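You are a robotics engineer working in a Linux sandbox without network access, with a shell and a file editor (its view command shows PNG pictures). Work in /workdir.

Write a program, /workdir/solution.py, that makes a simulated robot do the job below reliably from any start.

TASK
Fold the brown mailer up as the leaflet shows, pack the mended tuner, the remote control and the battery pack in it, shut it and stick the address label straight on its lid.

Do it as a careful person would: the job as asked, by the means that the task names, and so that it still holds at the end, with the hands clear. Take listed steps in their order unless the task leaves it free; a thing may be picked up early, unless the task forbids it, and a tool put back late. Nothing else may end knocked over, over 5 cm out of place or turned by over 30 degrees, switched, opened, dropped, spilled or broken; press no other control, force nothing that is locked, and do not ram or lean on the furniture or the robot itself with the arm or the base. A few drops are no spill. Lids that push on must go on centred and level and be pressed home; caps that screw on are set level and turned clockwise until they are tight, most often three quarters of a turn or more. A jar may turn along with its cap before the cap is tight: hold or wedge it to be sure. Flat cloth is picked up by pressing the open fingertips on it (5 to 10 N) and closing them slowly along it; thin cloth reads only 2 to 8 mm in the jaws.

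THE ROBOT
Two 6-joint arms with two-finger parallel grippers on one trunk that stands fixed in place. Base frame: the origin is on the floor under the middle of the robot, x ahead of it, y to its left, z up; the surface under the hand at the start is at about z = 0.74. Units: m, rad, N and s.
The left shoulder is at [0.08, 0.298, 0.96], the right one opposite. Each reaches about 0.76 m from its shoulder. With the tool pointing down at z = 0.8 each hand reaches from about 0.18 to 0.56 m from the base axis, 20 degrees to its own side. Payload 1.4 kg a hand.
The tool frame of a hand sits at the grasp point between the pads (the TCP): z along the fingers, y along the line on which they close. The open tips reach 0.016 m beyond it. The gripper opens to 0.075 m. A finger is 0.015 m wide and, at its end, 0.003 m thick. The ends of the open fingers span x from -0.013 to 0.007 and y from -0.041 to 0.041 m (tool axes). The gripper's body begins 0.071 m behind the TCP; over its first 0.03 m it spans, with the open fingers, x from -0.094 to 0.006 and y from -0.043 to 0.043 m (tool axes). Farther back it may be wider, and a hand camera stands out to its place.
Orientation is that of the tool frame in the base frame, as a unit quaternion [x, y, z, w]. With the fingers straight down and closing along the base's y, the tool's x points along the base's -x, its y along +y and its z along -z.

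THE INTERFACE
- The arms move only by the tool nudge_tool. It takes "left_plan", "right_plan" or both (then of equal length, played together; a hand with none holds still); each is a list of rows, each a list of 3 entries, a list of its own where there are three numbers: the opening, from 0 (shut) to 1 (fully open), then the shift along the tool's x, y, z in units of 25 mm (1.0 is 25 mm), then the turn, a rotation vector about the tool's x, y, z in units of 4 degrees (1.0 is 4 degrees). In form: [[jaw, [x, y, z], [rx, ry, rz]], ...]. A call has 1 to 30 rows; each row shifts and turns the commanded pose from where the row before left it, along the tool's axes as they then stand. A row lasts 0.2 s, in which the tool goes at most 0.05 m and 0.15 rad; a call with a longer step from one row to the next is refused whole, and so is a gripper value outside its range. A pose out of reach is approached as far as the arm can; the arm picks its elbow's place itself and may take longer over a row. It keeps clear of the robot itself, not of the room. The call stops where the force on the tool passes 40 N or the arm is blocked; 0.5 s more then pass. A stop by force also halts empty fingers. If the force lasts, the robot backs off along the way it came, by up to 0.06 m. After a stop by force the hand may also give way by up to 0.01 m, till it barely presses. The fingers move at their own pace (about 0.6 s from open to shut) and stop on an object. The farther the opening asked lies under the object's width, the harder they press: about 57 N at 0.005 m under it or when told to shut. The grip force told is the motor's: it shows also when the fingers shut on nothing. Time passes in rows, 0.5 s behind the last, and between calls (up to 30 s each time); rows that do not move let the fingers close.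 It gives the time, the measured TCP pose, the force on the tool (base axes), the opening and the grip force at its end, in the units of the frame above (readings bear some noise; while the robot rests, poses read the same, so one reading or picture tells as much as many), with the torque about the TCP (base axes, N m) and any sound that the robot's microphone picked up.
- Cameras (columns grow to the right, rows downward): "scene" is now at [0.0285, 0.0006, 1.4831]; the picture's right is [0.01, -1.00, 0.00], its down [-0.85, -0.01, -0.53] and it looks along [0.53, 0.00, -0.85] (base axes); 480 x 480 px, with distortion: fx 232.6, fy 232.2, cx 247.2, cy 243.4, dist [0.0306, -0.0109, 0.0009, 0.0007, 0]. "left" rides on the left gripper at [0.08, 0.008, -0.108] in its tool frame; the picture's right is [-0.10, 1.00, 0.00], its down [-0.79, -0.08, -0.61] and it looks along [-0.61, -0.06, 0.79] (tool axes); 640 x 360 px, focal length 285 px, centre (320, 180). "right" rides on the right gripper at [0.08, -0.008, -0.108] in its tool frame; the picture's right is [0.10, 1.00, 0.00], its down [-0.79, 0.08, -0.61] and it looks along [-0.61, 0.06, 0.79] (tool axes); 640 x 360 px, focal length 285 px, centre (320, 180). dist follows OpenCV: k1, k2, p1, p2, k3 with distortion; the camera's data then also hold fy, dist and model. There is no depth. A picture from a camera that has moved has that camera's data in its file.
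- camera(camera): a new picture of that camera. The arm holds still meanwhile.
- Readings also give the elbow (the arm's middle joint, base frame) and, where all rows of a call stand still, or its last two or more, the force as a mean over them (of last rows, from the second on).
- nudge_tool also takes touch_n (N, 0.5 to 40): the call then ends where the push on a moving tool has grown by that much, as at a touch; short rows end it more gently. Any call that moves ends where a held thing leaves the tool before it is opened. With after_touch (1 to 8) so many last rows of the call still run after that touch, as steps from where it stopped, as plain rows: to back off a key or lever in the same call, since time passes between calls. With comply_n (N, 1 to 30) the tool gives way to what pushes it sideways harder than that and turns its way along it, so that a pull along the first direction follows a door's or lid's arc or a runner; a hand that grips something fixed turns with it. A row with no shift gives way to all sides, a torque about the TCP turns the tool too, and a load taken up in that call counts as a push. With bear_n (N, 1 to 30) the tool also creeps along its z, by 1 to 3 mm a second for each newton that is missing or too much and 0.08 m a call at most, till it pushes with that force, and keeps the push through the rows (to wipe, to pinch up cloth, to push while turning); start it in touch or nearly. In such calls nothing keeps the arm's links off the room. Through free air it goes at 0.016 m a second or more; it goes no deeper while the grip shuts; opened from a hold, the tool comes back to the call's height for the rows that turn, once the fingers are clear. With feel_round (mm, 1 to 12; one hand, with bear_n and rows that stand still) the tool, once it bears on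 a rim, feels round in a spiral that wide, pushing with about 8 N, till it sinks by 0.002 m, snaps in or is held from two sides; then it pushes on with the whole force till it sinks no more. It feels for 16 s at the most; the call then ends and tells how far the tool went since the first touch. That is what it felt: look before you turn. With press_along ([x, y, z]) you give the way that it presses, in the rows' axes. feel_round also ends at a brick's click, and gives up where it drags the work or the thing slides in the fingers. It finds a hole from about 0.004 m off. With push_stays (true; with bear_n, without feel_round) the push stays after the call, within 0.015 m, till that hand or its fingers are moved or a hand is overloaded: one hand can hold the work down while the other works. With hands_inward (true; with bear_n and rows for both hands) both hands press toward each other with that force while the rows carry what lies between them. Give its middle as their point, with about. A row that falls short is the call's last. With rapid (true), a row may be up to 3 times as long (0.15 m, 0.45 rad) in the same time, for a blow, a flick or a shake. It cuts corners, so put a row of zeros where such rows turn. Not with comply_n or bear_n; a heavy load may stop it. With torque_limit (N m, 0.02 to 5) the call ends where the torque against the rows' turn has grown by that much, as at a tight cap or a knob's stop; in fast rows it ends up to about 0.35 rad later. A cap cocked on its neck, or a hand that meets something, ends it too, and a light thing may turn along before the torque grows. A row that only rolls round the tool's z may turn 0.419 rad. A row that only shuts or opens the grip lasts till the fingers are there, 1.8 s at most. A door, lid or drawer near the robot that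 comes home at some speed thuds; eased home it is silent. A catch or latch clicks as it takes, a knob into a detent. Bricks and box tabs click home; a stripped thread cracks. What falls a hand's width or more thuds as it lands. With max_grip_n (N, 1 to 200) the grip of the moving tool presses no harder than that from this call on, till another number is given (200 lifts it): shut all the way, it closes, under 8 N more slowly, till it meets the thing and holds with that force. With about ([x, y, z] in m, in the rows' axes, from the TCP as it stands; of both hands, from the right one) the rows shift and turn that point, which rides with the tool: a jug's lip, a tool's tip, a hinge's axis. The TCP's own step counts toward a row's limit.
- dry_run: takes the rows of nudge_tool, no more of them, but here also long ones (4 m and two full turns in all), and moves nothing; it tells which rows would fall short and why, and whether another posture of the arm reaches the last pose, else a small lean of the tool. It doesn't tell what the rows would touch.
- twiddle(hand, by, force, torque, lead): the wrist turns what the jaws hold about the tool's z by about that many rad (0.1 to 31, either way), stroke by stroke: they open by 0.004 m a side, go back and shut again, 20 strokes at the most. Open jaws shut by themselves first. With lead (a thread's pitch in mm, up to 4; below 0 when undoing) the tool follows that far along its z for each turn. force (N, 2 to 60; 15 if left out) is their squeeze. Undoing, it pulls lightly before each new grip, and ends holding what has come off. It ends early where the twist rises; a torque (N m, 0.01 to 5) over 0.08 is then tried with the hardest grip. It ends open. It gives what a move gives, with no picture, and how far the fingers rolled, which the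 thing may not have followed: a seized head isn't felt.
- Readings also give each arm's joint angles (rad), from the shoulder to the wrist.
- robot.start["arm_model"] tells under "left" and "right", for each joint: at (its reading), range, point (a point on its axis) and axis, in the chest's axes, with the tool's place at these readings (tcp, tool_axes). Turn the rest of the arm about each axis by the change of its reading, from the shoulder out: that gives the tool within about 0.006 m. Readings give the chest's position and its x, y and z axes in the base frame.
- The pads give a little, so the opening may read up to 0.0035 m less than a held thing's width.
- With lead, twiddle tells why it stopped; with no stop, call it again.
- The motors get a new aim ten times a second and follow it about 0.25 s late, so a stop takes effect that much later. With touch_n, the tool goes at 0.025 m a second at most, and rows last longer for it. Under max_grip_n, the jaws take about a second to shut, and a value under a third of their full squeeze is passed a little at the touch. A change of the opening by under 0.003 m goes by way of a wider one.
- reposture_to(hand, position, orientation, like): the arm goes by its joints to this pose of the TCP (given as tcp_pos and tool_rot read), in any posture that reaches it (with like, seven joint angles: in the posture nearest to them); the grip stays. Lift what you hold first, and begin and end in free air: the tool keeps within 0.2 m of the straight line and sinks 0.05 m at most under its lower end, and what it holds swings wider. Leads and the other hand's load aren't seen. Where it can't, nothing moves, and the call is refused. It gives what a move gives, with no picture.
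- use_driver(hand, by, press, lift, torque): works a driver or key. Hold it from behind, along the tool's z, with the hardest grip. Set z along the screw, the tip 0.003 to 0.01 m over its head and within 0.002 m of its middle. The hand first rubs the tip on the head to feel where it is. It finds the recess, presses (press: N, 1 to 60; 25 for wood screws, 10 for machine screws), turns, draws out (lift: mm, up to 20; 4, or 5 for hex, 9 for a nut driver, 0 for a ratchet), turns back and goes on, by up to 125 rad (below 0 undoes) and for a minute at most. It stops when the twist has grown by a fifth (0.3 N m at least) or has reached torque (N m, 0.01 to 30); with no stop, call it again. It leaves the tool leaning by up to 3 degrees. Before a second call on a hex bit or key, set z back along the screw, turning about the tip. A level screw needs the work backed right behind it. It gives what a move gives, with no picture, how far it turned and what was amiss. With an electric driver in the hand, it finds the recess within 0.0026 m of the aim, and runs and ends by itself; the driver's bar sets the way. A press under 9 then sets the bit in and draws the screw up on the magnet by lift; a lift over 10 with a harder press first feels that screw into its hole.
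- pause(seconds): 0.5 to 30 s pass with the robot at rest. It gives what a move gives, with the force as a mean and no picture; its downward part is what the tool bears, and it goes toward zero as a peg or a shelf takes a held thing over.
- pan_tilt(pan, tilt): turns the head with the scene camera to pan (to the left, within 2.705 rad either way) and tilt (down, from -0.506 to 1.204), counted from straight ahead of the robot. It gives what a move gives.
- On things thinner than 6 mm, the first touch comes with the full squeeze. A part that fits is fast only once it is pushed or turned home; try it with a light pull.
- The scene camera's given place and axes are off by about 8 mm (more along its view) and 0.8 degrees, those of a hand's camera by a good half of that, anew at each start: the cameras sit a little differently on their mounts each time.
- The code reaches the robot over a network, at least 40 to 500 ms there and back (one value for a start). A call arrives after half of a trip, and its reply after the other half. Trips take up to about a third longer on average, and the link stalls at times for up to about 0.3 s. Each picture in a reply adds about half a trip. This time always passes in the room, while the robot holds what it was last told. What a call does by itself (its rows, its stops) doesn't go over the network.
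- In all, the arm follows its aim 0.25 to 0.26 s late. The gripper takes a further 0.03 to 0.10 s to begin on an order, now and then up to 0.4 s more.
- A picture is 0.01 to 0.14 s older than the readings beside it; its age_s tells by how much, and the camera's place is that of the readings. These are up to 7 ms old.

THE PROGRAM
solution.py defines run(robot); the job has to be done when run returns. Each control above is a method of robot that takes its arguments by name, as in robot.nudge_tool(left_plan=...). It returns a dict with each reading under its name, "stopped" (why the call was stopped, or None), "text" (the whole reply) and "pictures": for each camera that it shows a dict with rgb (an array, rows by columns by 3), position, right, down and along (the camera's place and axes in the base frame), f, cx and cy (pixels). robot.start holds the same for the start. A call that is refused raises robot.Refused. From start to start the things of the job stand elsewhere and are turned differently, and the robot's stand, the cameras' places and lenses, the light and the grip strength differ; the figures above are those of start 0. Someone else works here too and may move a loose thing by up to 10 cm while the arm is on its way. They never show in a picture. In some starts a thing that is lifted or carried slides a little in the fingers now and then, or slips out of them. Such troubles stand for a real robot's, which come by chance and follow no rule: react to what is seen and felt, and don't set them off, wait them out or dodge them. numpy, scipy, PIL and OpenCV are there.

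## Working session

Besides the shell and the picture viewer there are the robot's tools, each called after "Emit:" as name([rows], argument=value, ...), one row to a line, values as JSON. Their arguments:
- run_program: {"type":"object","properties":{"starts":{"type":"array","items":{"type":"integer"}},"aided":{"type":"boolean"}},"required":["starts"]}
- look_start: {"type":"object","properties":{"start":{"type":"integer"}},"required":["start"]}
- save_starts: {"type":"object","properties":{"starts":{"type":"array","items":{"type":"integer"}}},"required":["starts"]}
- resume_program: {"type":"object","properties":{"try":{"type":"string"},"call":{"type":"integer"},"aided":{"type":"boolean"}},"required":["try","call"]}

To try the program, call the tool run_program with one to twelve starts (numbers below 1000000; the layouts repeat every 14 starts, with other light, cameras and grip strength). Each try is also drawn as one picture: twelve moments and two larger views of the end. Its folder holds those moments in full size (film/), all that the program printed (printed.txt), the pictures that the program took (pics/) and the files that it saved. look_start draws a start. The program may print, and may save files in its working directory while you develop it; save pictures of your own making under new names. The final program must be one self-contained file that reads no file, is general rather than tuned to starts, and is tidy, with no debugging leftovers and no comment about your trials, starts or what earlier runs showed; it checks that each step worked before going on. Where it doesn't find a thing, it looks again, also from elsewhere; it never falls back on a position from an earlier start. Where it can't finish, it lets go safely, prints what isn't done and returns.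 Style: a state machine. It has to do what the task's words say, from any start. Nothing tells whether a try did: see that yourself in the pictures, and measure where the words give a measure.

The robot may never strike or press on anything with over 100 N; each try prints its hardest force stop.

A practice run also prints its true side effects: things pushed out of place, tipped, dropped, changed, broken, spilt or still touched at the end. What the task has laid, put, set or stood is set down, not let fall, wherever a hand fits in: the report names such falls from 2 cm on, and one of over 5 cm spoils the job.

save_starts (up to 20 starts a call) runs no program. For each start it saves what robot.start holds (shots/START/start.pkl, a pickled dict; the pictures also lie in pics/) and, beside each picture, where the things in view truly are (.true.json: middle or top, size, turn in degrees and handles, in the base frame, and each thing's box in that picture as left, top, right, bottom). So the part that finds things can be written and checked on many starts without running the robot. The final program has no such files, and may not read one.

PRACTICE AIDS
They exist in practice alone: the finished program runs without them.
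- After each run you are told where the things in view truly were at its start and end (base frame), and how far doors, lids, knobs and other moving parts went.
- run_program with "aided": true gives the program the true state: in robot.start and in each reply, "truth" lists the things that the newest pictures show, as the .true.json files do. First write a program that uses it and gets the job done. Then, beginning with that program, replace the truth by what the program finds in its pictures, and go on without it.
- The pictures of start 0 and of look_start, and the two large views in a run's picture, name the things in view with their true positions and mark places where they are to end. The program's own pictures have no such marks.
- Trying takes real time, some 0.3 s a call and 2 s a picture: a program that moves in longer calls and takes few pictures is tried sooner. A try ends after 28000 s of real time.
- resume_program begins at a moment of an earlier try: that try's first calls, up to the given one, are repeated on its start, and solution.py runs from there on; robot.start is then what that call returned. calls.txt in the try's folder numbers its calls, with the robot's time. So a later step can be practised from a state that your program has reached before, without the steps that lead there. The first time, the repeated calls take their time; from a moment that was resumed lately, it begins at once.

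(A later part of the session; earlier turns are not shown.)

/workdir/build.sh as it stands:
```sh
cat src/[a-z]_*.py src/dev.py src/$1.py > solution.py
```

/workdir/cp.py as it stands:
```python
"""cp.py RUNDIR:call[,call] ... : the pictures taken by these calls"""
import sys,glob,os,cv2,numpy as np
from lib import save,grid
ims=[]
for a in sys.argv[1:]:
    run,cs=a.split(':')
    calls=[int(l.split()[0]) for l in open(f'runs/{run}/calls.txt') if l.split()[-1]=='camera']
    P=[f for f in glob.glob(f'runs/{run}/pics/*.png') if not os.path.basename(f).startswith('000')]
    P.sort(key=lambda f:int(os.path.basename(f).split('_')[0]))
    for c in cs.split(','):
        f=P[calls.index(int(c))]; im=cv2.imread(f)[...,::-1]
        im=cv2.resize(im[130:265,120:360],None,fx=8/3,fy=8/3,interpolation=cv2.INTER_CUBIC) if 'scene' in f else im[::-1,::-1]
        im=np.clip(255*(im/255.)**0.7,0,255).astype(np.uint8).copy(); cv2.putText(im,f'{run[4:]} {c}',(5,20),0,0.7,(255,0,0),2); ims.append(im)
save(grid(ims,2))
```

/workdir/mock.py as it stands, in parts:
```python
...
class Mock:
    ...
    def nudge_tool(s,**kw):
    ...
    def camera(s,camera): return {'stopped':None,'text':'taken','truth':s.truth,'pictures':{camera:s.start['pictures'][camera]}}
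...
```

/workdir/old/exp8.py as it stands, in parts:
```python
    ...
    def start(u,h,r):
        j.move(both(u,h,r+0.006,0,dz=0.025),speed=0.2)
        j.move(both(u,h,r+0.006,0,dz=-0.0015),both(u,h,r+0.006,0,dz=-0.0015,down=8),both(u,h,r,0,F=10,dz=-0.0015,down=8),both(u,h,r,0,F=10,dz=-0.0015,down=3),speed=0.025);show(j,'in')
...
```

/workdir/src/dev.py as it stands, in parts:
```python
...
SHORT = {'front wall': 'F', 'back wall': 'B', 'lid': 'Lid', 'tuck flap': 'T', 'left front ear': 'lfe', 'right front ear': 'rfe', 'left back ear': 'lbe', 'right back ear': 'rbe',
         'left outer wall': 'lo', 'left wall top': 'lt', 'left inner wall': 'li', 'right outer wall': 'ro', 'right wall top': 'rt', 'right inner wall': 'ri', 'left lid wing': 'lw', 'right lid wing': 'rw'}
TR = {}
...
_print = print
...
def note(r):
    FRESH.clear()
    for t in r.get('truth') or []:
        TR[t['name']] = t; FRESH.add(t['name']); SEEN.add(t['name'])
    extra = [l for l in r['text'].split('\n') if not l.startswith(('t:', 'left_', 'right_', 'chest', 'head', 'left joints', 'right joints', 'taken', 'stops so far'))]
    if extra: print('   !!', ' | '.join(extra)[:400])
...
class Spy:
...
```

View /workdir/v/a.png

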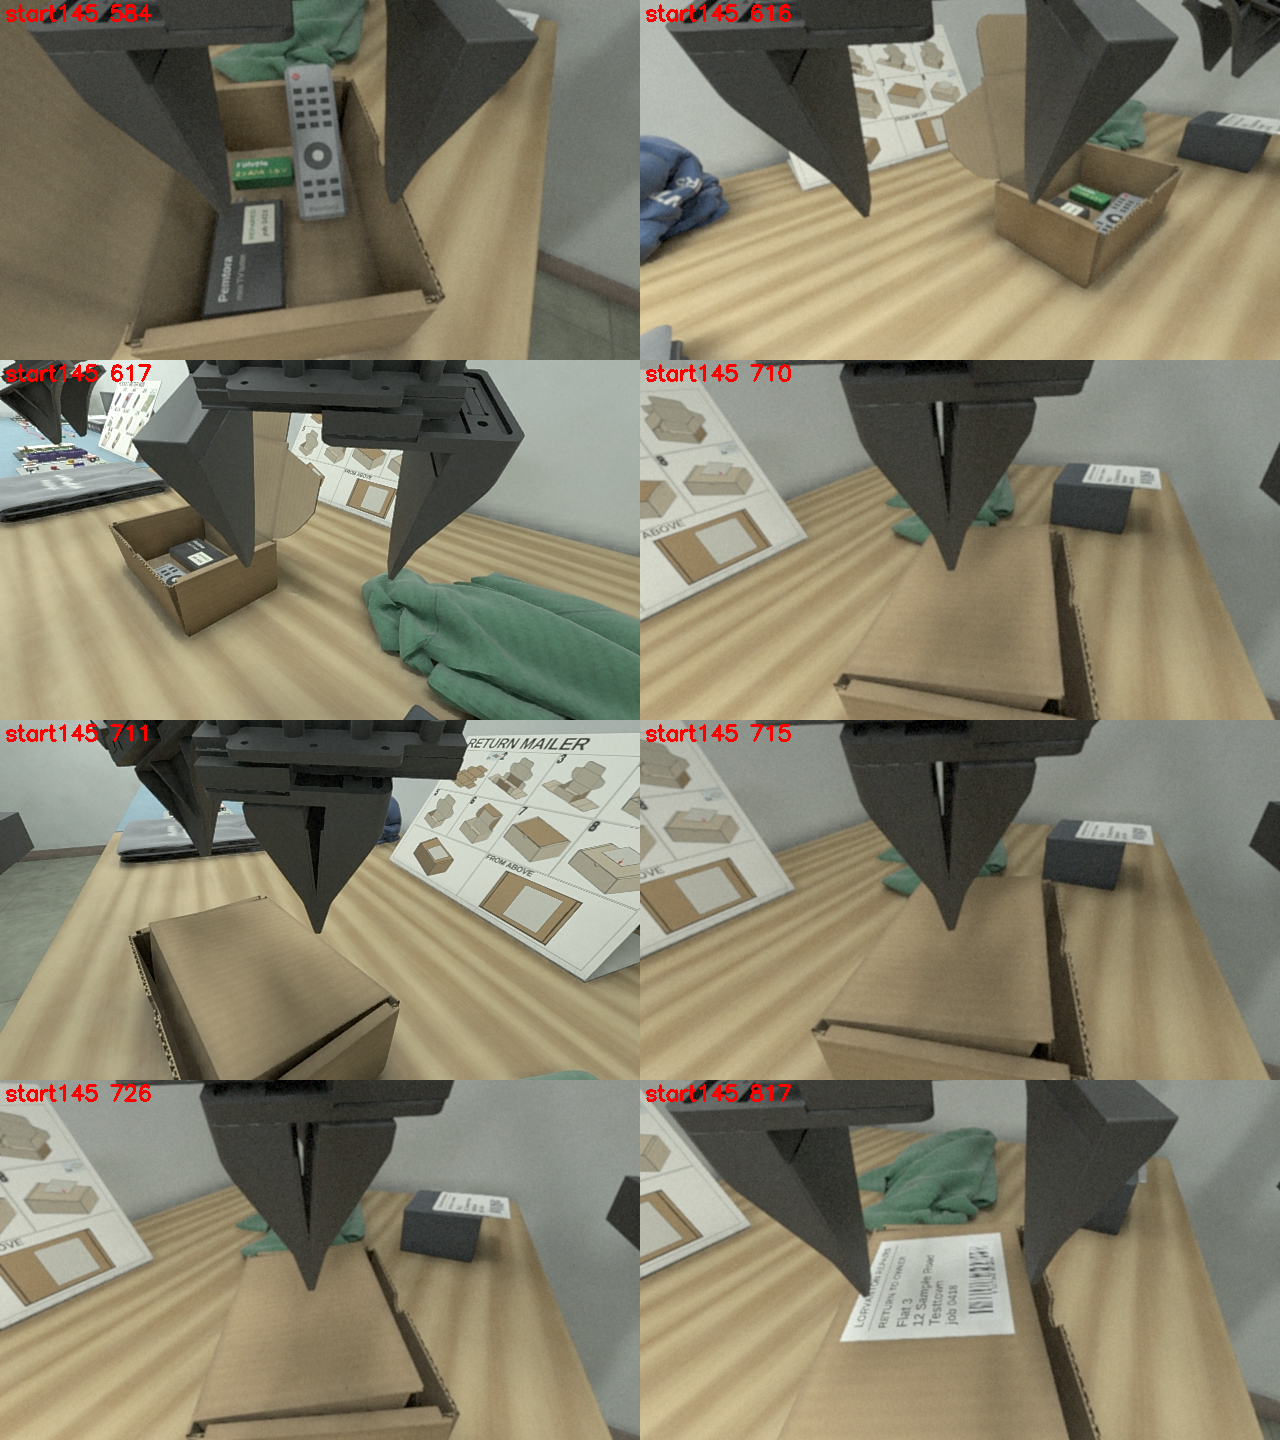

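```bash
cd /workdir && for s in 141 144; do ls runs/118_start$s/pics/*.png | xargs -n1 basename | sed 's/.png//' | grep -v "^000" | sort -n | awk -F_ '{print $2}' > /tmp/n.txt; grep camera runs/118_start$s/calls.txt | awk '{print $1}' | paste - /tmp/n.txt | tail -85 | head -35 | awk '{printf "%s:%s ", $1, substr($2,1,1)}'; echo; done; cat src/d_wares.py; python3 cp.py 118_start145:567,574,576,594
```

```text
410:r 411:s 414:l 415:r 416:s 423:l 424:r 425:s 447:l 448:r 449:s 458:l 459:r 460:s 464:s 467:l 474:l 475:r 476:s 485:l 489:s 493:l 500:l 501:r 502:s 510:l 514:s 517:l 524:l 525:r 526:s 534:l 544:l 545:r 546:s 
399:r 400:s 405:l 406:r 407:s 412:l 413:r 414:s 417:l 418:r 419:s 428:l 429:r 430:s 449:l 450:r 451:s 460:l 461:r 462:s 466:s 469:l 476:l 477:r 478:s 486:l 490:s 493:l 500:l 501:r 502:s 510:l 514:s 517:l 524:l 


# ---------------------------------------------------------------- the goods and the label in pictures

Thing = namedtuple("Thing", "name length width height colour sure", defaults=[1.15])  # sure: the match that rules out a mistake
TUNER = Thing("mended tuner", 0.099, 0.054, 0.018, "black")
REMOTE = Thing("remote control", 0.132, 0.04, 0.016, "grey", 1.3)
BATTERY = Thing("battery pack", 0.026, 0.054, 0.016, "green", 0.9)  # each is gripped across its width
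LABEL = Thing("address label", 0.1, 0.1, 0.0, "white")


def colour_layers(view):
    """For each colour 1 where a picture shows it, -1 where it does not and 0 where that is open. Solid is all but wood and card."""
    r, g, b = cv2.GaussianBlur(view.rgb.astype(np.float32), (0, 0), 0.7).transpose(2, 0, 1)
    brown, warmth, light = brownness(view.rgb), (r - b) / (r + b + 100), r + g + b
    solid = np.clip(2.5 - 5 * warmth / np.median(np.r_[warmth[brown], 0.25]), -1, 1)
    patches = ndimage.label((solid < 0) | view.robot)[0]
    solid[np.bincount(patches.ravel())[patches] < 0.004 * solid.size] = 1  # brown print is no wood
    light = light / np.median(np.r_[light[brown], 350])
    green = np.sign(g - 1.2 * np.maximum(r, b) - 5)
    plain = np.minimum(-green, np.sign(1.4 * r + 8 - b))
    shown = {"solid": 1, "green": green, "white": np.clip(4 * light - 3.6, -1, 1),
             "grey": np.minimum(plain, np.where(light > 0.6, 1, 0.3)), "black": np.minimum(plain, np.interp(light, (0.65, 0.8, 1, 1.2), (1, 0.6, 0.6, 0.3)))}
    return {colour: (np.minimum(solid, layer) * ~view.robot).astype(np.float32) for colour, layer in shown.items()}


def grid_round(frame, reach, step):
    n = int(reach / step)
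    return frame.out(np.mgrid[-n:n + 1, -n:n + 1, 0:1].T[0] * step)


def outside_by(frame, thing, points):
    """How far points lie outside a thing's outline."""
    return (np.abs(frame.into(points)[..., :2]) - [thing.length / 2, thing.width / 2]).max(-1)


def mean_under(image, weights):
    return cv2.matchTemplate(image, weights / weights.sum(), cv2.TM_CCORR)


def find_thing(view, thing, near, reach, turn=90):
    """A thing's frame, within a reach and a turn of a frame on its level, and how well it matches there (up to 2)."""
    layers = colour_layers(view)
    radius = np.hypot(thing.length, thing.width) / 2 + 0.018
    for step, turns in ((0.003, np.arange(-turn, turn + 1, 5)), (0.001, np.arange(-5, 5.1, 0.5))):
        points, cells = grid_round(near, reach + radius, step), grid_round(Frame(np.zeros(3), 0), radius, step)
        own, around = [np.minimum(view.warp(points, layers[colour]), view.warp(points + thing.height * Z, layers[colour]))
                       for colour in (thing.colour, "solid" if thing.height else thing.colour)]
        found = []
        for by in turns:
            out = outside_by(Frame(np.zeros(3), by), thing, cells).astype(np.float32)
            inner, ring, halo = [np.clip(share, 0, 1) for share in (-out / 0.005, 1 - np.abs(out / 0.005 - 1), 1 - np.abs(out / 0.003 - 3.5))]
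            score = mean_under(own, inner) - mean_under(around, ring) - mean_under(np.maximum(around, 0), halo)
            i, j = np.add(np.unravel_index(score.argmax(), score.shape), len(cells) // 2)
            found.append((Frame(points[i, j], near.yaw + by), score.max()))
        (near, match), reach = max(found, key=lambda one: one[1]), 0.006
    return near, match
```

View /workdir/v/a.png

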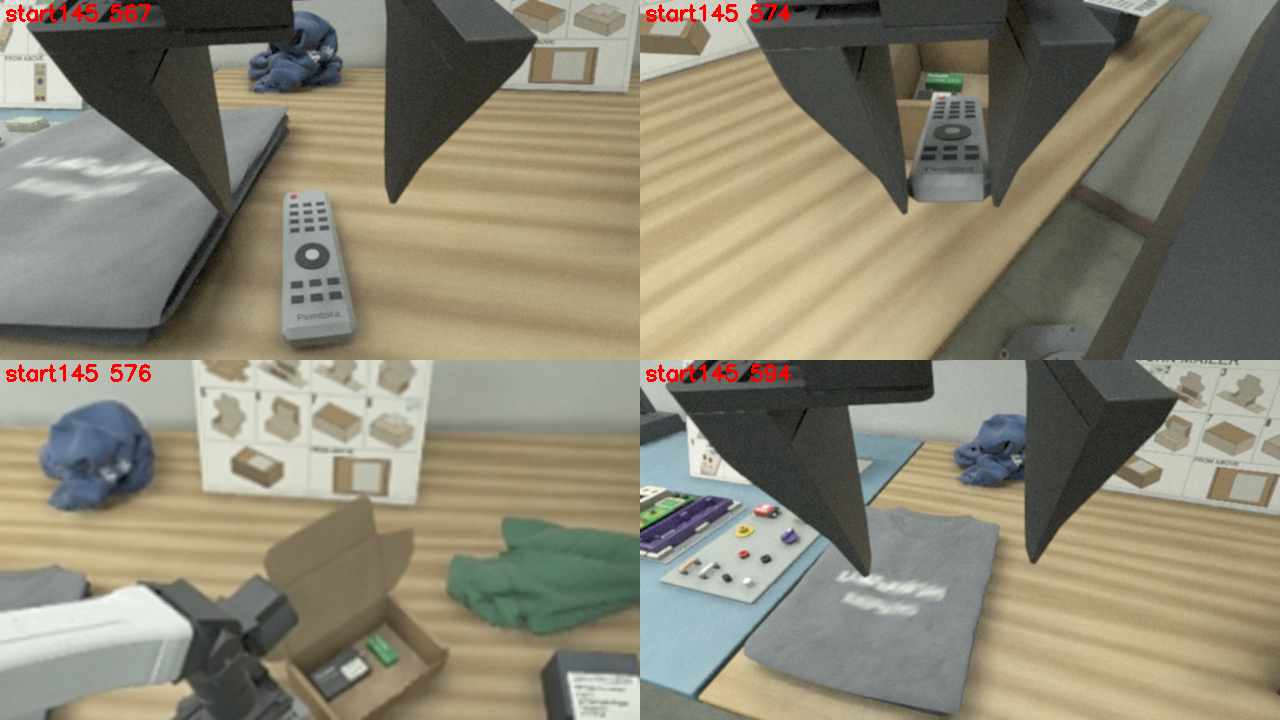

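```bash
cd /workdir && python3 cp.py 118_start141:474,500,524 118_start144:476,500,524 118_start145:526,550
```

```text
(no output)
```

View /workdir/v/a.png

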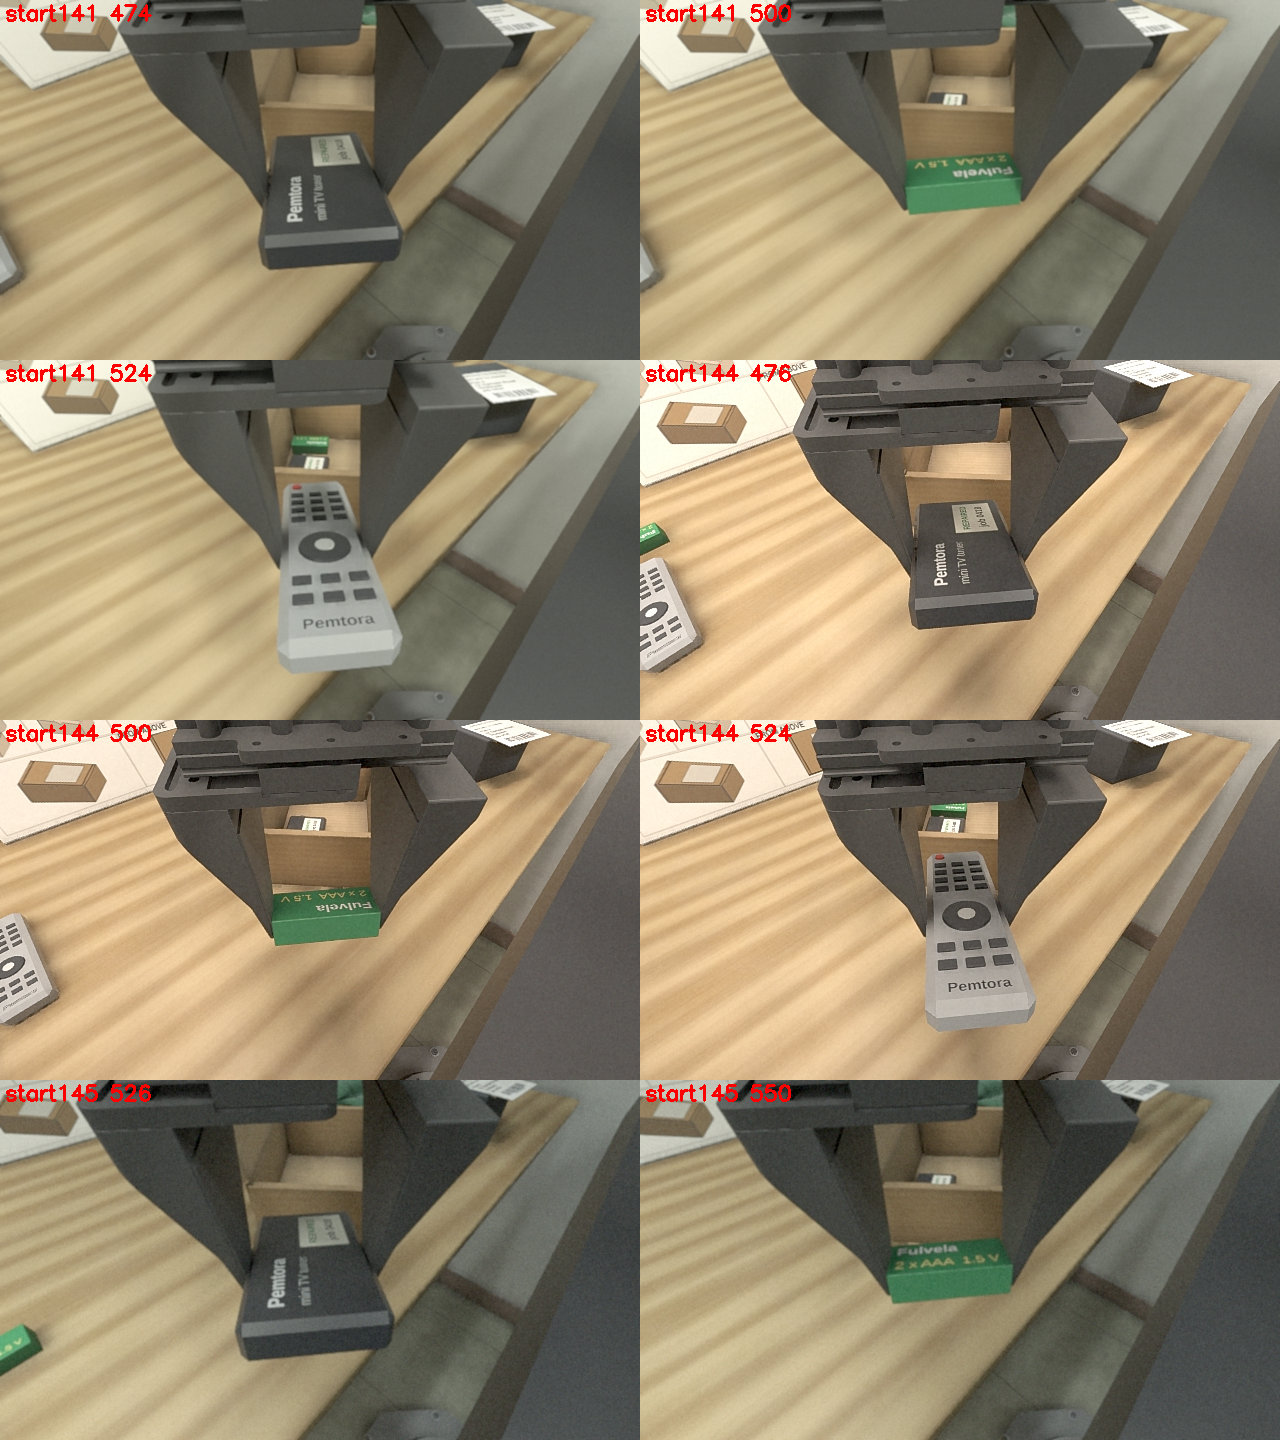

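```bash
cd /workdir && python3 cp.py 118_start149:277,284,291,297,305,306,307,349
```

```text
(no output)
```

View /workdir/v/a.png

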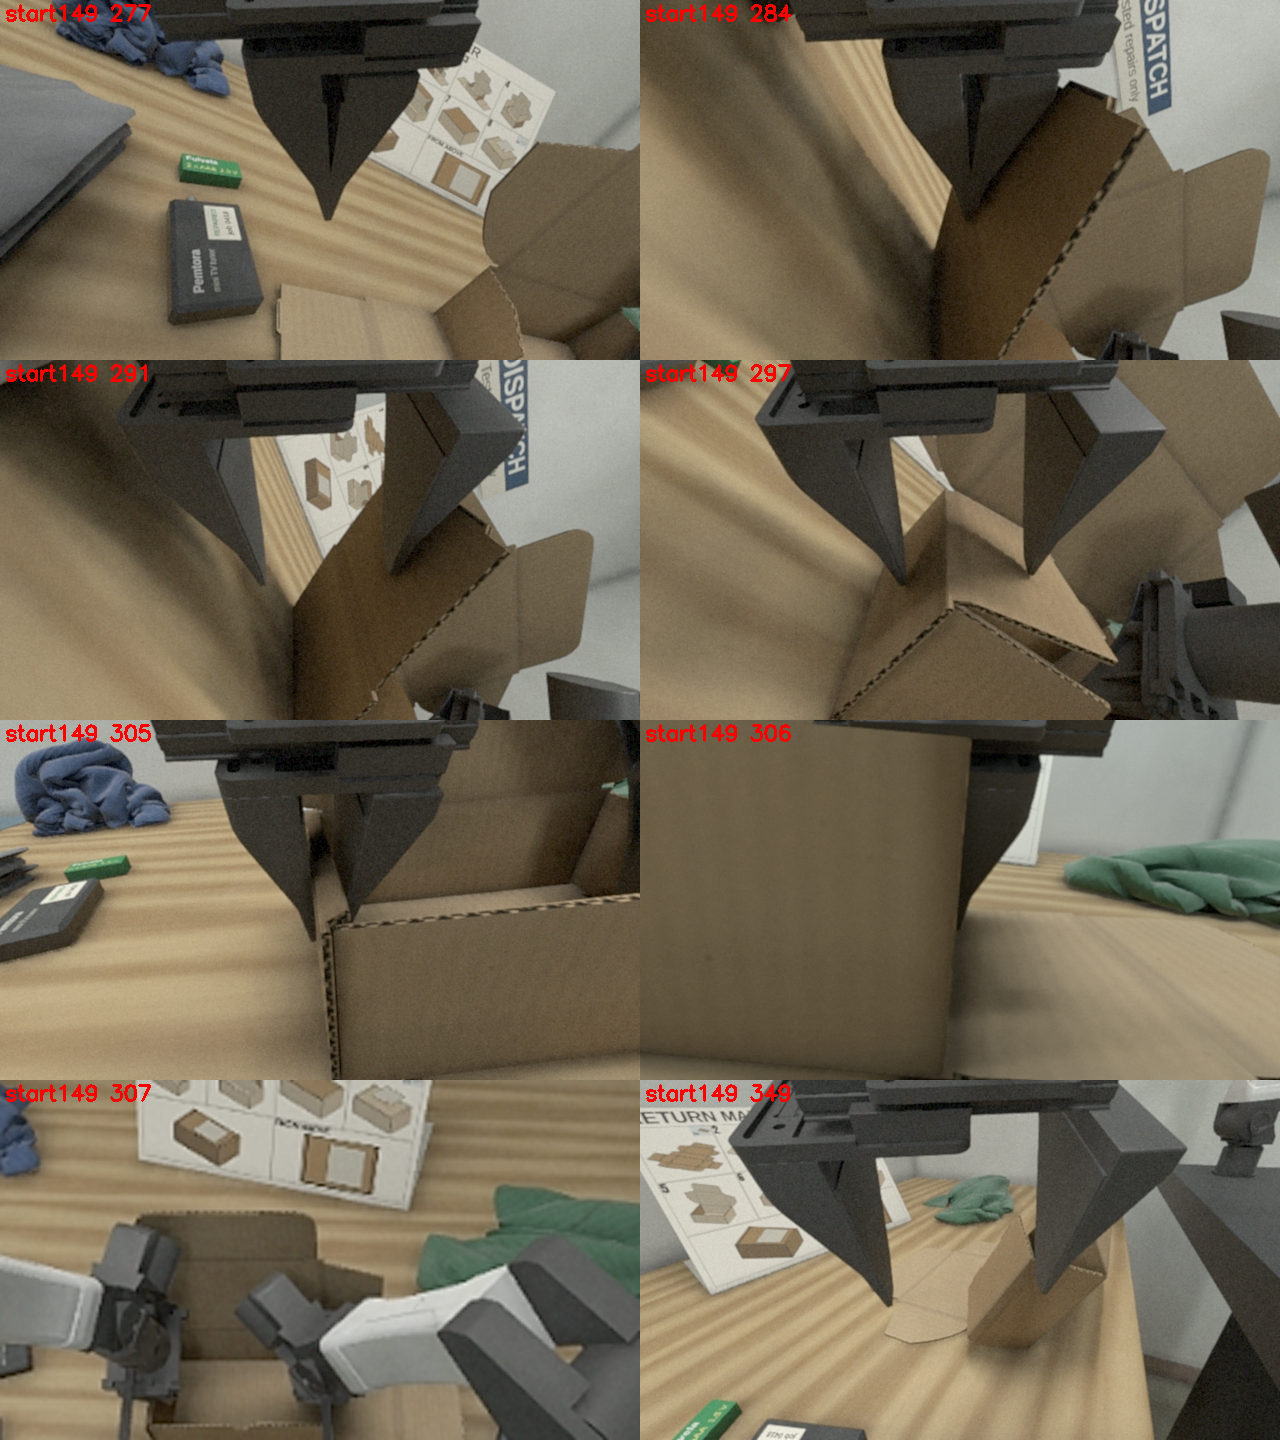

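```bash
cd /workdir && for s in 141 150; do grep camera runs/118_start$s/calls.txt | awk '$1>240 && $1<330 {printf "%s ", $1}'; echo; done; sed -n 300,345p runs/118_start149/calls.txt | awk '{printf "%s:%s:%s ", $1,$2,substr($4,1,3)}'; python3 cp.py 118_start149:232,233,240,241,285,292,298,299
```

```text
243 244 245 248 249 250 258 259 260 264 265 266 272 273 274 279 280 281 284 285 286 291 292 293 296 297 298 303 304 305 309 310 311 316 317 318 323 324 325 328 329 
244 245 246 249 250 251 256 257 258 261 262 263 268 269 270 274 275 276 281 282 283 288 289 290 293 294 295 301 302 303 325 326 327 
300:516.1:nud 301:518.5:nud 302:520.6:nud 303:522.7:nud 304:524.0:pau 305:524.4:cam 306:524.8:cam 307:525.3:cam 308:527.9:nud 309:530.9:nud 310:533.2:nud 311:534.8:nud 312:536.8:nud 313:538.2:nud 314:540.0:nud 315:541.9:nud 316:543.7:nud 317:546.0:nud 318:548.4:nud 319:550.1:nud 320:551.9:nud 321:554.8:nud 322:556.2:nud 323:558.0:nud 324:560.0:nud 325:561.4:nud 326:563.3:nud 327:565.1:nud 328:566.5:nud 329:568.4:nud 330:570.2:nud 331:571.4:nud 332:573.4:nud 333:575.6:nud 334:576.6:rep 335:577.6:rep 336:579.5:nud 337:583.3:nud 338:587.5:nud 339:589.4:nud 340:592.4:nud 341:598.5:nud 342:599.8:nud 343:601.2:pau 344:601.5:cam 345:602.0:cam 
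```

View /workdir/v/a.png

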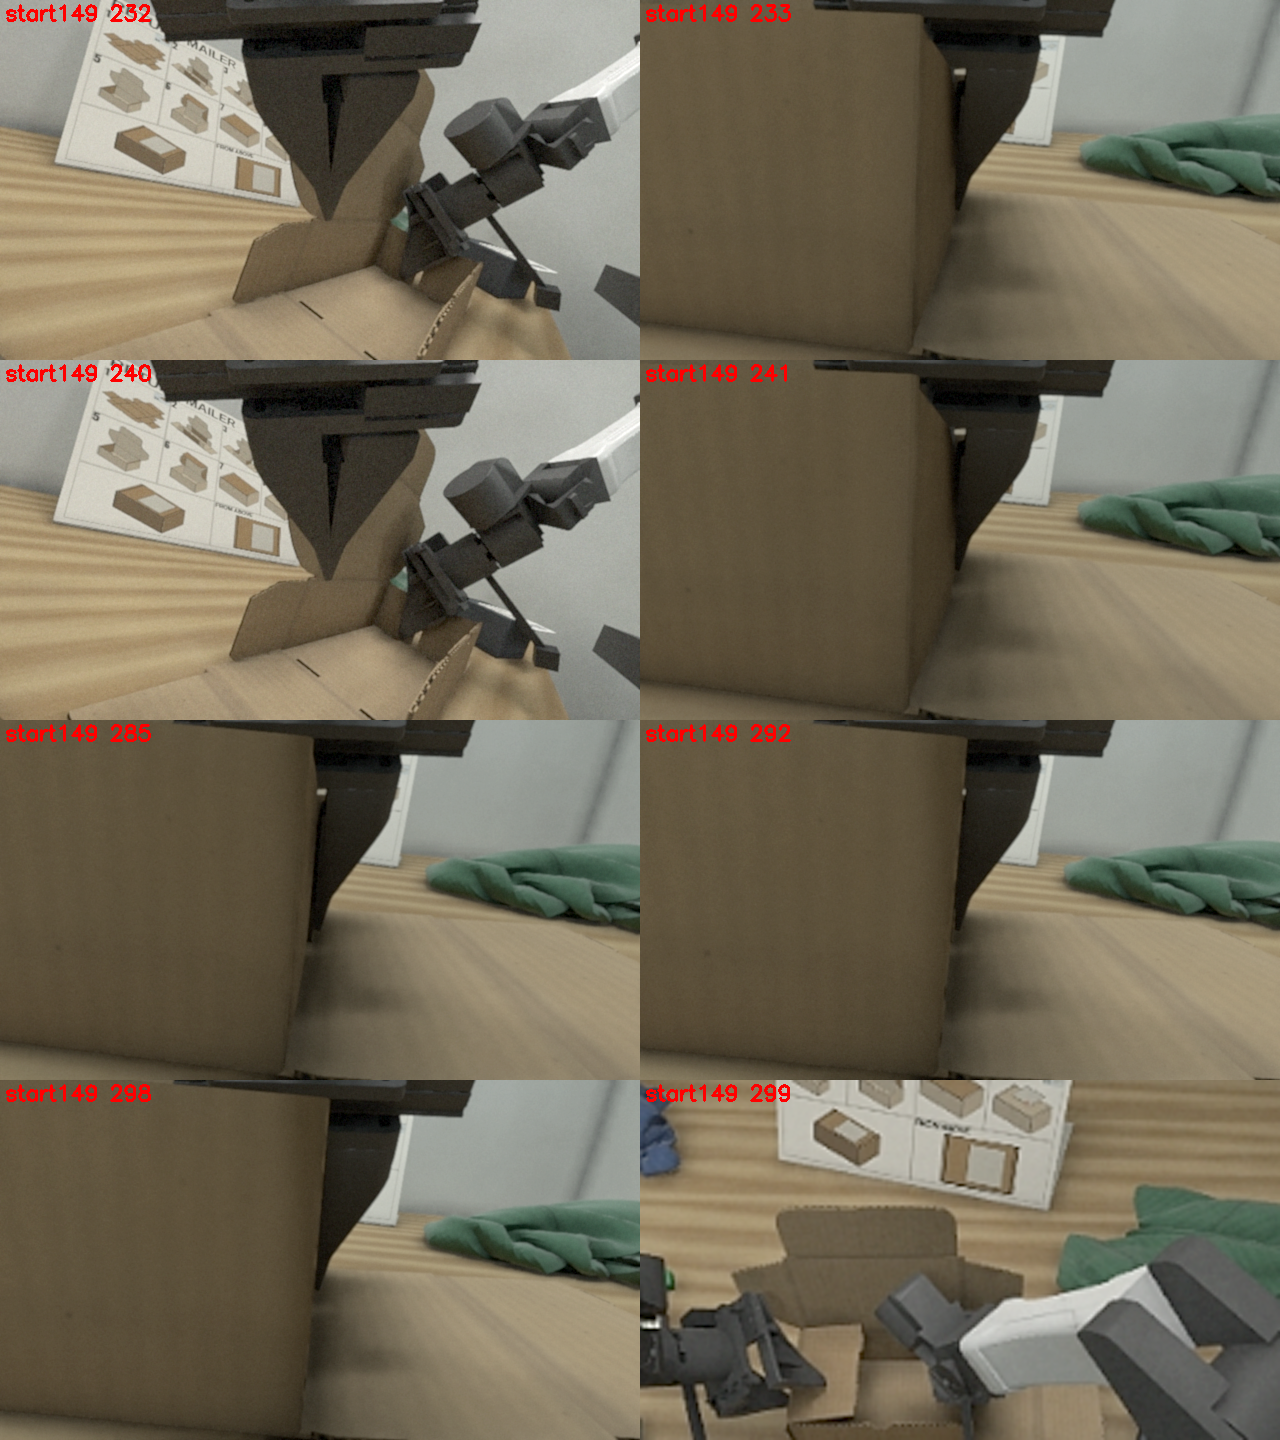

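```bash
cd /workdir && cat > src/exp75.py <<'E'
def run(robot):
    spy=Spy(robot)
    for c in ('left','right','scene'): spy.camera(camera=c)
    _print(' '.join(f"{v}={TR['brown mailer ' + k]['now']:.1f}" for k, v in SHORT.items() if 'brown mailer ' + k in TR), TR['brown mailer'], robot.start['left_gripper_width'], robot.start['right_gripper_width'])
E
bash build.sh exp75; cat seg.sh; for r in runs/111_start*; do echo $r $(grep -A12 "^## latch_side" $r/log.txt | head -13 | grep -o "\b\(F\|B\|lt\|li\|lo\)=[0-9]*" | tr '\n' ' '); done
```

```text
f () 
{ 
    awk -v a="$2" -v b="$3" '/^#[0-9]/{n=substr($1,2)+0} /LOOK#/{split($1,x,"#");n=x[2]+0} n>=a&&n<=b' runs/$1/log.txt | cut -c1-185
}
f "$@"
runs/111_start112 lt=63 li=115 lt=69 li=110 lt=79 li=101 lt=87 li=93 lt=89 li=90 lt=91 li=89 F=85
runs/111_start113 li=103 li=107 li=109 lt=72 lt=91 li=89 F=85
runs/111_start116 lt=64 li=115 lt=81 li=99 lt=92 li=89 F=85
runs/111_start118 lt=79 li=101 lt=86 li=94 lt=92 li=88 lt=93 li=87 F=85
runs/111_start119 lt=80 li=99 lt=86 li=94 lt=88 li=91 lt=92 li=88 F=85
runs/111_start120 B=96 lt=56 lt=60 li=118 lt=78 li=101 lt=82 li=98 li=97 lt=86 li=95 F=84 lt=87 li=93 lt=89 li=91
runs/111_start121 li=107 li=108 lt=73 li=107 lt=90 li=89 F=91 F=84
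runs/111_start122 lt=72 li=100 lt=70 li=105 li=109 li=108 lt=72 lt=91 li=89 F=85
runs/111_start124 li=108 li=109 lt=71
runs/111_start129 li=104 B=84 li=106 li=109 lt=76 li=104 lt=90 li=89 F=84
runs/111_start132 li=113 lt=62 li=116 lt=69 li=110 lt=72 li=108 lt=70 lt=72 lt=90 li=89
runs/111_start146 lt=70 li=105 li=108 lt=75 li=106 lt=91 li=89 F=85
```

Emit:
resume_program(try="118_start149", call=313, aided=true)

```text
start 149: the program ran to its end; ended at 540 s after 3 calls; force stops 0; side effects: parcel right back ear is still touched; parcel left side is still touched; parcel left inner is still touched; parcel right front ear is still touched; parcel left roll is still touched; picture: runs/119_start149/film.png
truly, at the start (base frame, m): brown mailer middle [0.355, 0.123, 0.741], turned -97.0 degrees; mended tuner middle [0.639, 0.32, 0.749], turned -2.0 degrees; brown mailer inside top [0.359, 0.123, 0.743], turned -97.0 degrees; remote control middle [0.323, 0.42, 0.748], turned -74.0 degrees; battery pack middle [0.601, 0.417, 0.748], turned -97.0 degrees; address label middle [0.317, -0.223, 0.815], turned -112.0 degrees; brown mailer right front ear middle [0.24, 0.008, 0.741], turned to -0.0 degrees (shut 90.0, open 0.0); brown mailer right outer wall middle [0.337, -0.016, 0.741], turned to 0.0 degrees (shut 90.0, open 0.0); brown mailer right wall top middle [0.332, -0.055, 0.741], turned to 0.0 degrees (shut 90.0, open 0.0); brown mailer left inner wall middle [0.383, 0.341, 0.741], turned to 0.0 degrees (shut 90.0, open 0.0); brown mailer right inner wall middle [0.327, -0.094, 0.741], turned to 0.0 degrees (shut 90.0, open 0.0); brown mailer left wall top middle [0.378, 0.302, 0.741], turned to 0.0 degrees (shut 90.0, open 0.0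); brown mailer left outer wall middle [0.373, 0.262, 0.741], turned to -0.0 degrees (shut 90.0, open 0.0); brown mailer left front ear middle [0.273, 0.264, 0.741], turned to -0.0 degrees (shut 90.0, open 0.0); brown mailer front wall middle [0.255, 0.136, 0.741], turned to 0.0 degrees (shut 90.0, open 0.0); brown mailer right back ear middle [0.437, -0.017, 0.741], turned to 0.0 degrees (shut 90.0, open 0.0)
truly, at the end (base frame, m): brown mailer middle [0.413, 0.116, 0.741], turned -90.0 degrees; mended tuner middle [0.494, 0.435, 0.749], turned 17.0 degrees; brown mailer inside top [0.417, 0.116, 0.743], turned -90.0 degrees; remote control middle [0.323, 0.42, 0.748], turned -74.0 degrees; battery pack middle [0.588, 0.453, 0.748], turned -73.0 degrees; address label middle [0.317, -0.223, 0.815], turned -112.0 degrees; brown mailer left outer wall middle [0.413, 0.219, 0.778], turned to 89.8 degrees (shut 90.0, open 0.0); brown mailer left inner wall middle [0.413, 0.211, 0.781], turned to 107.4 degrees (shut 90.0, open 0.0); brown mailer right back ear middle [0.447, 0.017, 0.776], turned to 91.9 degrees (shut 90.0, open 0.0); brown mailer left front ear middle [0.379, 0.216, 0.776], turned to 89.6 degrees (shut 90.0, open 0.0); brown mailer left wall top middle [0.413, 0.216, 0.816], turned to 69.6 degrees (shut 90.0, open 0.0); brown mailer right outer wall middle [0.413, -0.024, 0.743], turned to 3.0 degrees (shut 90.0, open 0.0); brown mailer right front ear middle [0.379, 0.017, 0.776], turned to 92.0 degrees (shut 90.0, open 0.0); brown mailer right wall top middle [0.413, -0.064, 0.746], turned to -0.0 degrees (shut 90.0, open 0.0); brown mailer back wall middle [0.476, 0.116, 0.778], turned to 91.1 degrees (shut 90.0, open 0.0); brown mailer front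 wall middle [0.35, 0.116, 0.778], turned to 91.1 degrees (shut 90.0, open 0.0)
truly, parts that move: brown mailer right front ear turns from 90 (shut) to 0 (open) degrees: -0 at the start, -0 to 172 on the way, 92 at the end; brown mailer right outer wall turns from 90 (shut) to 0 (open) degrees: 0 at the start, -0.1 to 15.6 on the way, 3 at the end; brown mailer right wall top turns from 90 (shut) to 0 (open) degrees: 0 at the start, 0 to 0.1 on the way, -0 at the end; brown mailer left inner wall turns from 90 (shut) to 0 (open) degrees: 0 at the start, 0 to 119.9 on the way, 107.4 at the end; brown mailer right inner wall turns from 90 (shut) to 0 (open) degrees: 0 at the start, 0 to 0 on the way, -0 at the end; brown mailer left wall top turns from 90 (shut) to 0 (open) degrees: 0 at the start, 0 to 69.7 on the way, 69.6 at the end; brown mailer left outer wall turns from 90 (shut) to 0 (open) degrees: -0 at the start, -0.1 to 90.4 on the way, 89.8 at the end; brown mailer left front ear turns from 90 (shut) to 0 (open) degrees: -0 at the start, -0 to 172 on the way, 89.6 at the end
F=91.1 B=91.1 lfe=89.6 rfe=92.0 lbe=89.6 rbe=91.9 lo=89.8 lt=69.6 li=107.4 ro=3.0 rt=-0.0 {'name': 'brown mailer', 'centre': [0.413, 0.116, 0.741], 'size': [0.206, 0.128, 0.003], 'yaw': -90.0, 'tilt': 0, 'foot_top_z': [0.74, 0.743]} 0.0128 0.0024
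```

```bash
cd /workdir && cat > src/exp75.py <<'E'
def run(robot):
    spy=Spy(robot)
    def go(tag,jaw,up=0.0,n=4,**k):
        R=Rotation.from_quat(robot.start['left_tool_rot']).as_matrix()
        r=spy.nudge_tool(left_plan=[[jaw/0.075,(R.T@Z*up/0.025/n).tolist(),[0,0,0]]]*n,**k); note(r)
        _print(tag,' '.join(f"{v}={TR['brown mailer ' + k]['now']:.1f}" for k, v in SHORT.items() if 'brown mailer ' + k in TR and v[0] in 'lFB'), r['left_gripper_width'],r['left_gripper_force'],r['left_tcp_pos'],r['left_ft_force'],[l for l in r['text'].splitlines() if l.startswith('heard')])
    spy.camera(camera='left')
    go('sq40',0,max_grip_n=40); spy.camera(camera='left')
    go('sq40 long',0,n=8,max_grip_n=40)
    go('sq200',0,n=6,max_grip_n=200)
    go('up',0,0.015); go('up',0,0.015); go('up',0,0.015); spy.camera(camera='left')
    go('open',0.011,n=6); go('down',0.011,-0.025,n=6); go('down',0.011,-0.02,n=6); go('sq',0)
E
bash build.sh exp75; grep -A16 "^## latch_side" runs/111_start121/log.txt | head -17 | cut -c1-170
```

```text
## latch_side call 309 t 514 18:48:17
#310 latch_side+10: (423,113)y0 li=107 | le(-2,1,9)F(-1,0,1)w11.8
   LOOK#314 latch_side+11 q0.42 0.3s mv(-1,-0,-0) err(1,-1,0.2) 
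#315 latch_side+12: (423,113)y0 li=108 | le(-12,1,-3)F(0,-1,0)w11.2
   !! stopped in row 1 (left hand): the held thing left the tool; the commanded pose is now the measured one
#319 latch_side+13: (425,112)y-2  | le(-15,0,4)F(-7,1,26)w10.9
#320 clicks_under+1: (425,112)y-2  | le(-17,0,0)F(-6,-1,29)w13.0
#321 clicks_under+2: (425,112)y-2 lt=73 li=107 | le(-16,1,0)F(-6,1,28)w8.7
   !! heard: click, click
#322 clicks_under+3: (425,112)y-2 lt=90 li=89 | le(-15,0,0)F(-5,0,28)w12.4
#323 let_go+2: (425,112)y-2  | re(0,1,1)F(-2,-3,4)w2.2
#324 let_go+3: (425,112)y-2 F=91 rfe=74 rbe=74 | re(0,1,1)F(0,0,1)
#325 leave_wall+2: (426,112)y-2 F=84 rbe=63 | re(1,3,1)F(1,1,-3)
#326 clicks_under+1: (426,112)y-2  | le(-17,1,-3)F(-4,-1,30)w12.7
#327 clicks_under+2: (426,112)y-2  | le(-17,2,-3)F(-6,1,30)w8.7
#328 clicks_under+3: (426,112)y-2 t1  | le(-17,1,-3)F(-5,0,29)w12.7
#329 latch_side+18: (426,112)y-2 ro=3 | le(-1,1,5)F(2,0,0)w12.7
```

Emit:
resume_program(try="118_start149", call=313, aided=true)

```text
start 149: the program ran to its end; ended at 559 s after 13 calls; force stops 1, the hardest at 45 N; side effects: parcel right front ear is still touched; parcel right back ear is still touched; parcel left side is still touched; parcel left inner is still touched; parcel left roll is still touched; picture: runs/120_start149/film.png
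truly, at the start (base frame, m): brown mailer middle [0.355, 0.123, 0.741], turned -97.0 degrees; mended tuner middle [0.639, 0.32, 0.749], turned -2.0 degrees; brown mailer inside top [0.359, 0.123, 0.743], turned -97.0 degrees; remote control middle [0.323, 0.42, 0.748], turned -74.0 degrees; battery pack middle [0.601, 0.417, 0.748], turned -97.0 degrees; address label middle [0.317, -0.223, 0.815], turned -112.0 degrees; brown mailer right front ear middle [0.24, 0.008, 0.741], turned to -0.0 degrees (shut 90.0, open 0.0); brown mailer right outer wall middle [0.337, -0.016, 0.741], turned to 0.0 degrees (shut 90.0, open 0.0); brown mailer right wall top middle [0.332, -0.055, 0.741], turned to 0.0 degrees (shut 90.0, open 0.0); brown mailer left inner wall middle [0.383, 0.341, 0.741], turned to 0.0 degrees (shut 90.0, open 0.0); brown mailer right inner wall middle [0.327, -0.094, 0.741], turned to 0.0 degrees (shut 90.0, open 0.0); brown mailer left wall top middle [0.378, 0.302, 0.741], turned to 0.0 degrees (shut 90.0, open 0.0); brown mailer left outer wall middle [0.373, 0.262, 0.741], turned to -0.0 degrees (shut 90.0, open 0.0); brown mailer left front ear middle [0.273, 0.264, 0.741], turned to -0.0 degrees (shut 90.0, open 0.0); brown mailer front wall middle [0.255, 0.136, 0.741], turned to 0.0 degrees (shut 90.0, open 0.0); brown mailer right back ear middle [0.437, -0.017, 0.741], turned to 0.0 degrees (shut 90.0, open 0.0)
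truly, at the end (base frame, m): brown mailer middle [0.406, 0.12, 0.741], turned -87.0 degrees; mended tuner middle [0.494, 0.435, 0.749], turned 17.0 degrees; brown mailer inside top [0.41, 0.12, 0.743], turned -87.0 degrees; remote control middle [0.323, 0.42, 0.748], turned -74.0 degrees; battery pack middle [0.588, 0.453, 0.748], turned -73.0 degrees; address label middle [0.317, -0.223, 0.815], turned -112.0 degrees; brown mailer left front ear middle [0.366, 0.218, 0.776], turned to 89.6 degrees (shut 90.0, open 0.0); brown mailer left outer wall middle [0.4, 0.223, 0.778], turned to 90.0 degrees (shut 90.0, open 0.0); brown mailer left inner wall middle [0.401, 0.216, 0.781], turned to 111.3 degrees (shut 90.0, open 0.0); brown mailer right back ear middle [0.446, 0.024, 0.776], turned to 93.9 degrees (shut 90.0, open 0.0); brown mailer right front ear middle [0.377, 0.021, 0.776], turned to 95.6 degrees (shut 90.0, open 0.0); brown mailer right outer wall middle [0.414, -0.02, 0.743], turned to 2.9 degrees (shut 90.0, open 0.0); brown mailer left wall top middle [0.401, 0.219, 0.816], turned to 68.8 degrees (shut 90.0, open 0.0); brown mailer right wall top middle [0.416, -0.06, 0.745], turned to -0.0 degrees (shut 90.0, open 0.0); brown mailer back wall middle [0.469, 0.123, 0.778], turned to 91.1 degrees (shut 90.0, open 0.0); brown mailer front wall middle [0.343, 0.116, 0.778], turned to 91.1 degrees (shut 90.0, open 0.0)
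truly, parts that move: brown mailer right front ear turns from 90 (shut) to 0 (open) degrees: -0 at the start, -0 to 95.6 on the way, 95.6 at the end; brown mailer right outer wall turns from 90 (shut) to 0 (open) degrees: 0 at the start, 0 to 3 on the way, 2.9 at the end; brown mailer right wall top turns from 90 (shut) to 0 (open) degrees: 0 at the start, 0 to 0 on the way, -0 at the end; brown mailer left inner wall turns from 90 (shut) to 0 (open) degrees: 0 at the start, 0 to 114.1 on the way, 111.3 at the end; brown mailer right inner wall turns from 90 (shut) to 0 (open) degrees: 0 at the start, 0 to 0 on the way, 0 at the end; brown mailer left wall top turns from 90 (shut) to 0 (open) degrees: 0 at the start, 0 to 69.6 on the way, 68.8 at the end; brown mailer left outer wall turns from 90 (shut) to 0 (open) degrees: -0 at the start, -0 to 90.1 on the way, 90 at the end; brown mailer left front ear turns from 90 (shut) to 0 (open) degrees: -0 at the start, -0 to 89.7 on the way, 89.6 at the end
sq40 F=91.1 B=91.1 lfe=89.6 lo=90.0 lt=69.4 li=110.6 0.0087 36.8 [0.4065, 0.2167, 0.7604] [-7.2, 3.5, 34.9] []
sq40 long F=91.1 B=91.1 lfe=89.6 lo=90.0 lt=69.4 li=110.6 0.0087 36.7 [0.4065, 0.2167, 0.7604] [-5.8, 2.9, 33.7] []
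sq200 F=91.1 B=91.1 lfe=89.6 lo=90.0 lt=69.4 li=110.6 0.0087 36.8 [0.4066, 0.2167, 0.7604] [-6.6, 2.1, 32.6] []
up F=91.1 B=91.1 lfe=89.6 lo=90.0 lt=69.4 li=110.6 0.0087 36.7 [0.4073, 0.2167, 0.7639] [-2.9, 1.6, 20.3] []
up F=91.1 B=91.1 lfe=89.6 lo=90.0 lt=69.0 li=111.1 0.0087 36.3 [0.407, 0.2166, 0.7649] [2.2, 1.1, 3.3] []
up F=91.1 B=91.1 lfe=89.7 lo=90.1 lt=68.0 li=112.0 0.0087 36.7 [0.3971, 0.2181, 0.7663] [3.9, -0.8, -0.2] []
open F=91.1 B=91.1 lfe=89.7 lo=90.1 lt=65.8 li=114.1 0.0109 0.7 [0.3788, 0.2196, 0.7617] [3.6, -2.9, 0.8] []
down F=91.1 B=91.1 lfe=89.7 lo=90.1 lt=67.9 li=111.9 0.0109 1.3 [0.3798, 0.2191, 0.7603] [-1.7, 0.3, 24.3] []
down F=91.1 B=91.1 lfe=89.6 lo=89.9 lt=69.4 li=109.7 0.0111 2.6 [0.382, 0.2185, 0.7616] [-2.9, 0.7, 9.9] []
sq F=91.1 B=91.1 lfe=89.6 lo=90.0 lt=68.8 li=111.3 0.0087 45.8 [0.382, 0.2183, 0.762] [-1.7, 2.4, 7.9] []
```

```bash
cd /workdir && cat > src/exp75.py <<'E'
def run(robot):
    spy=Spy(robot)
    def go(tag,jaw,up=0.0,pitch=0.0,n=4,**k):
        R=Rotation.from_quat(robot.start['left_tool_rot']).as_matrix()
        r=spy.nudge_tool(left_plan=[[jaw/0.075,(R.T@Z*up/0.025/n).tolist(),[0,-pitch/4/n,0]]]*n,about=[0.006,0,-0.071],**k); note(r)
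        R=Rotation.from_quat(r['left_tool_rot']).as_matrix()
        _print(tag,' '.join(f"{v}={TR['brown mailer ' + k]['now']:.1f}" for k, v in SHORT.items() if 'brown mailer ' + k in TR and v in ('lt','li')), r['left_gripper_width'],r['left_tcp_pos'],'pitch %.1f lean %.1f'%tuple(np.degrees(np.arcsin(R[:2,2]))),r['left_ft_force'],r['left_torque'],[l for l in r['text'].splitlines() if l.startswith('heard')])
    spy.camera(camera='left')
    go('still',0.013)
    for i in range(3): go('pitch',0.013,0,4)
    go('sq40',0,max_grip_n=40); spy.camera(camera='left')
    go('open',0.013,n=6)
    go('sq40',0,max_grip_n=40)
    go('open',0.013,n=6)
E
bash build.sh exp75
```

```text
(no output)
```

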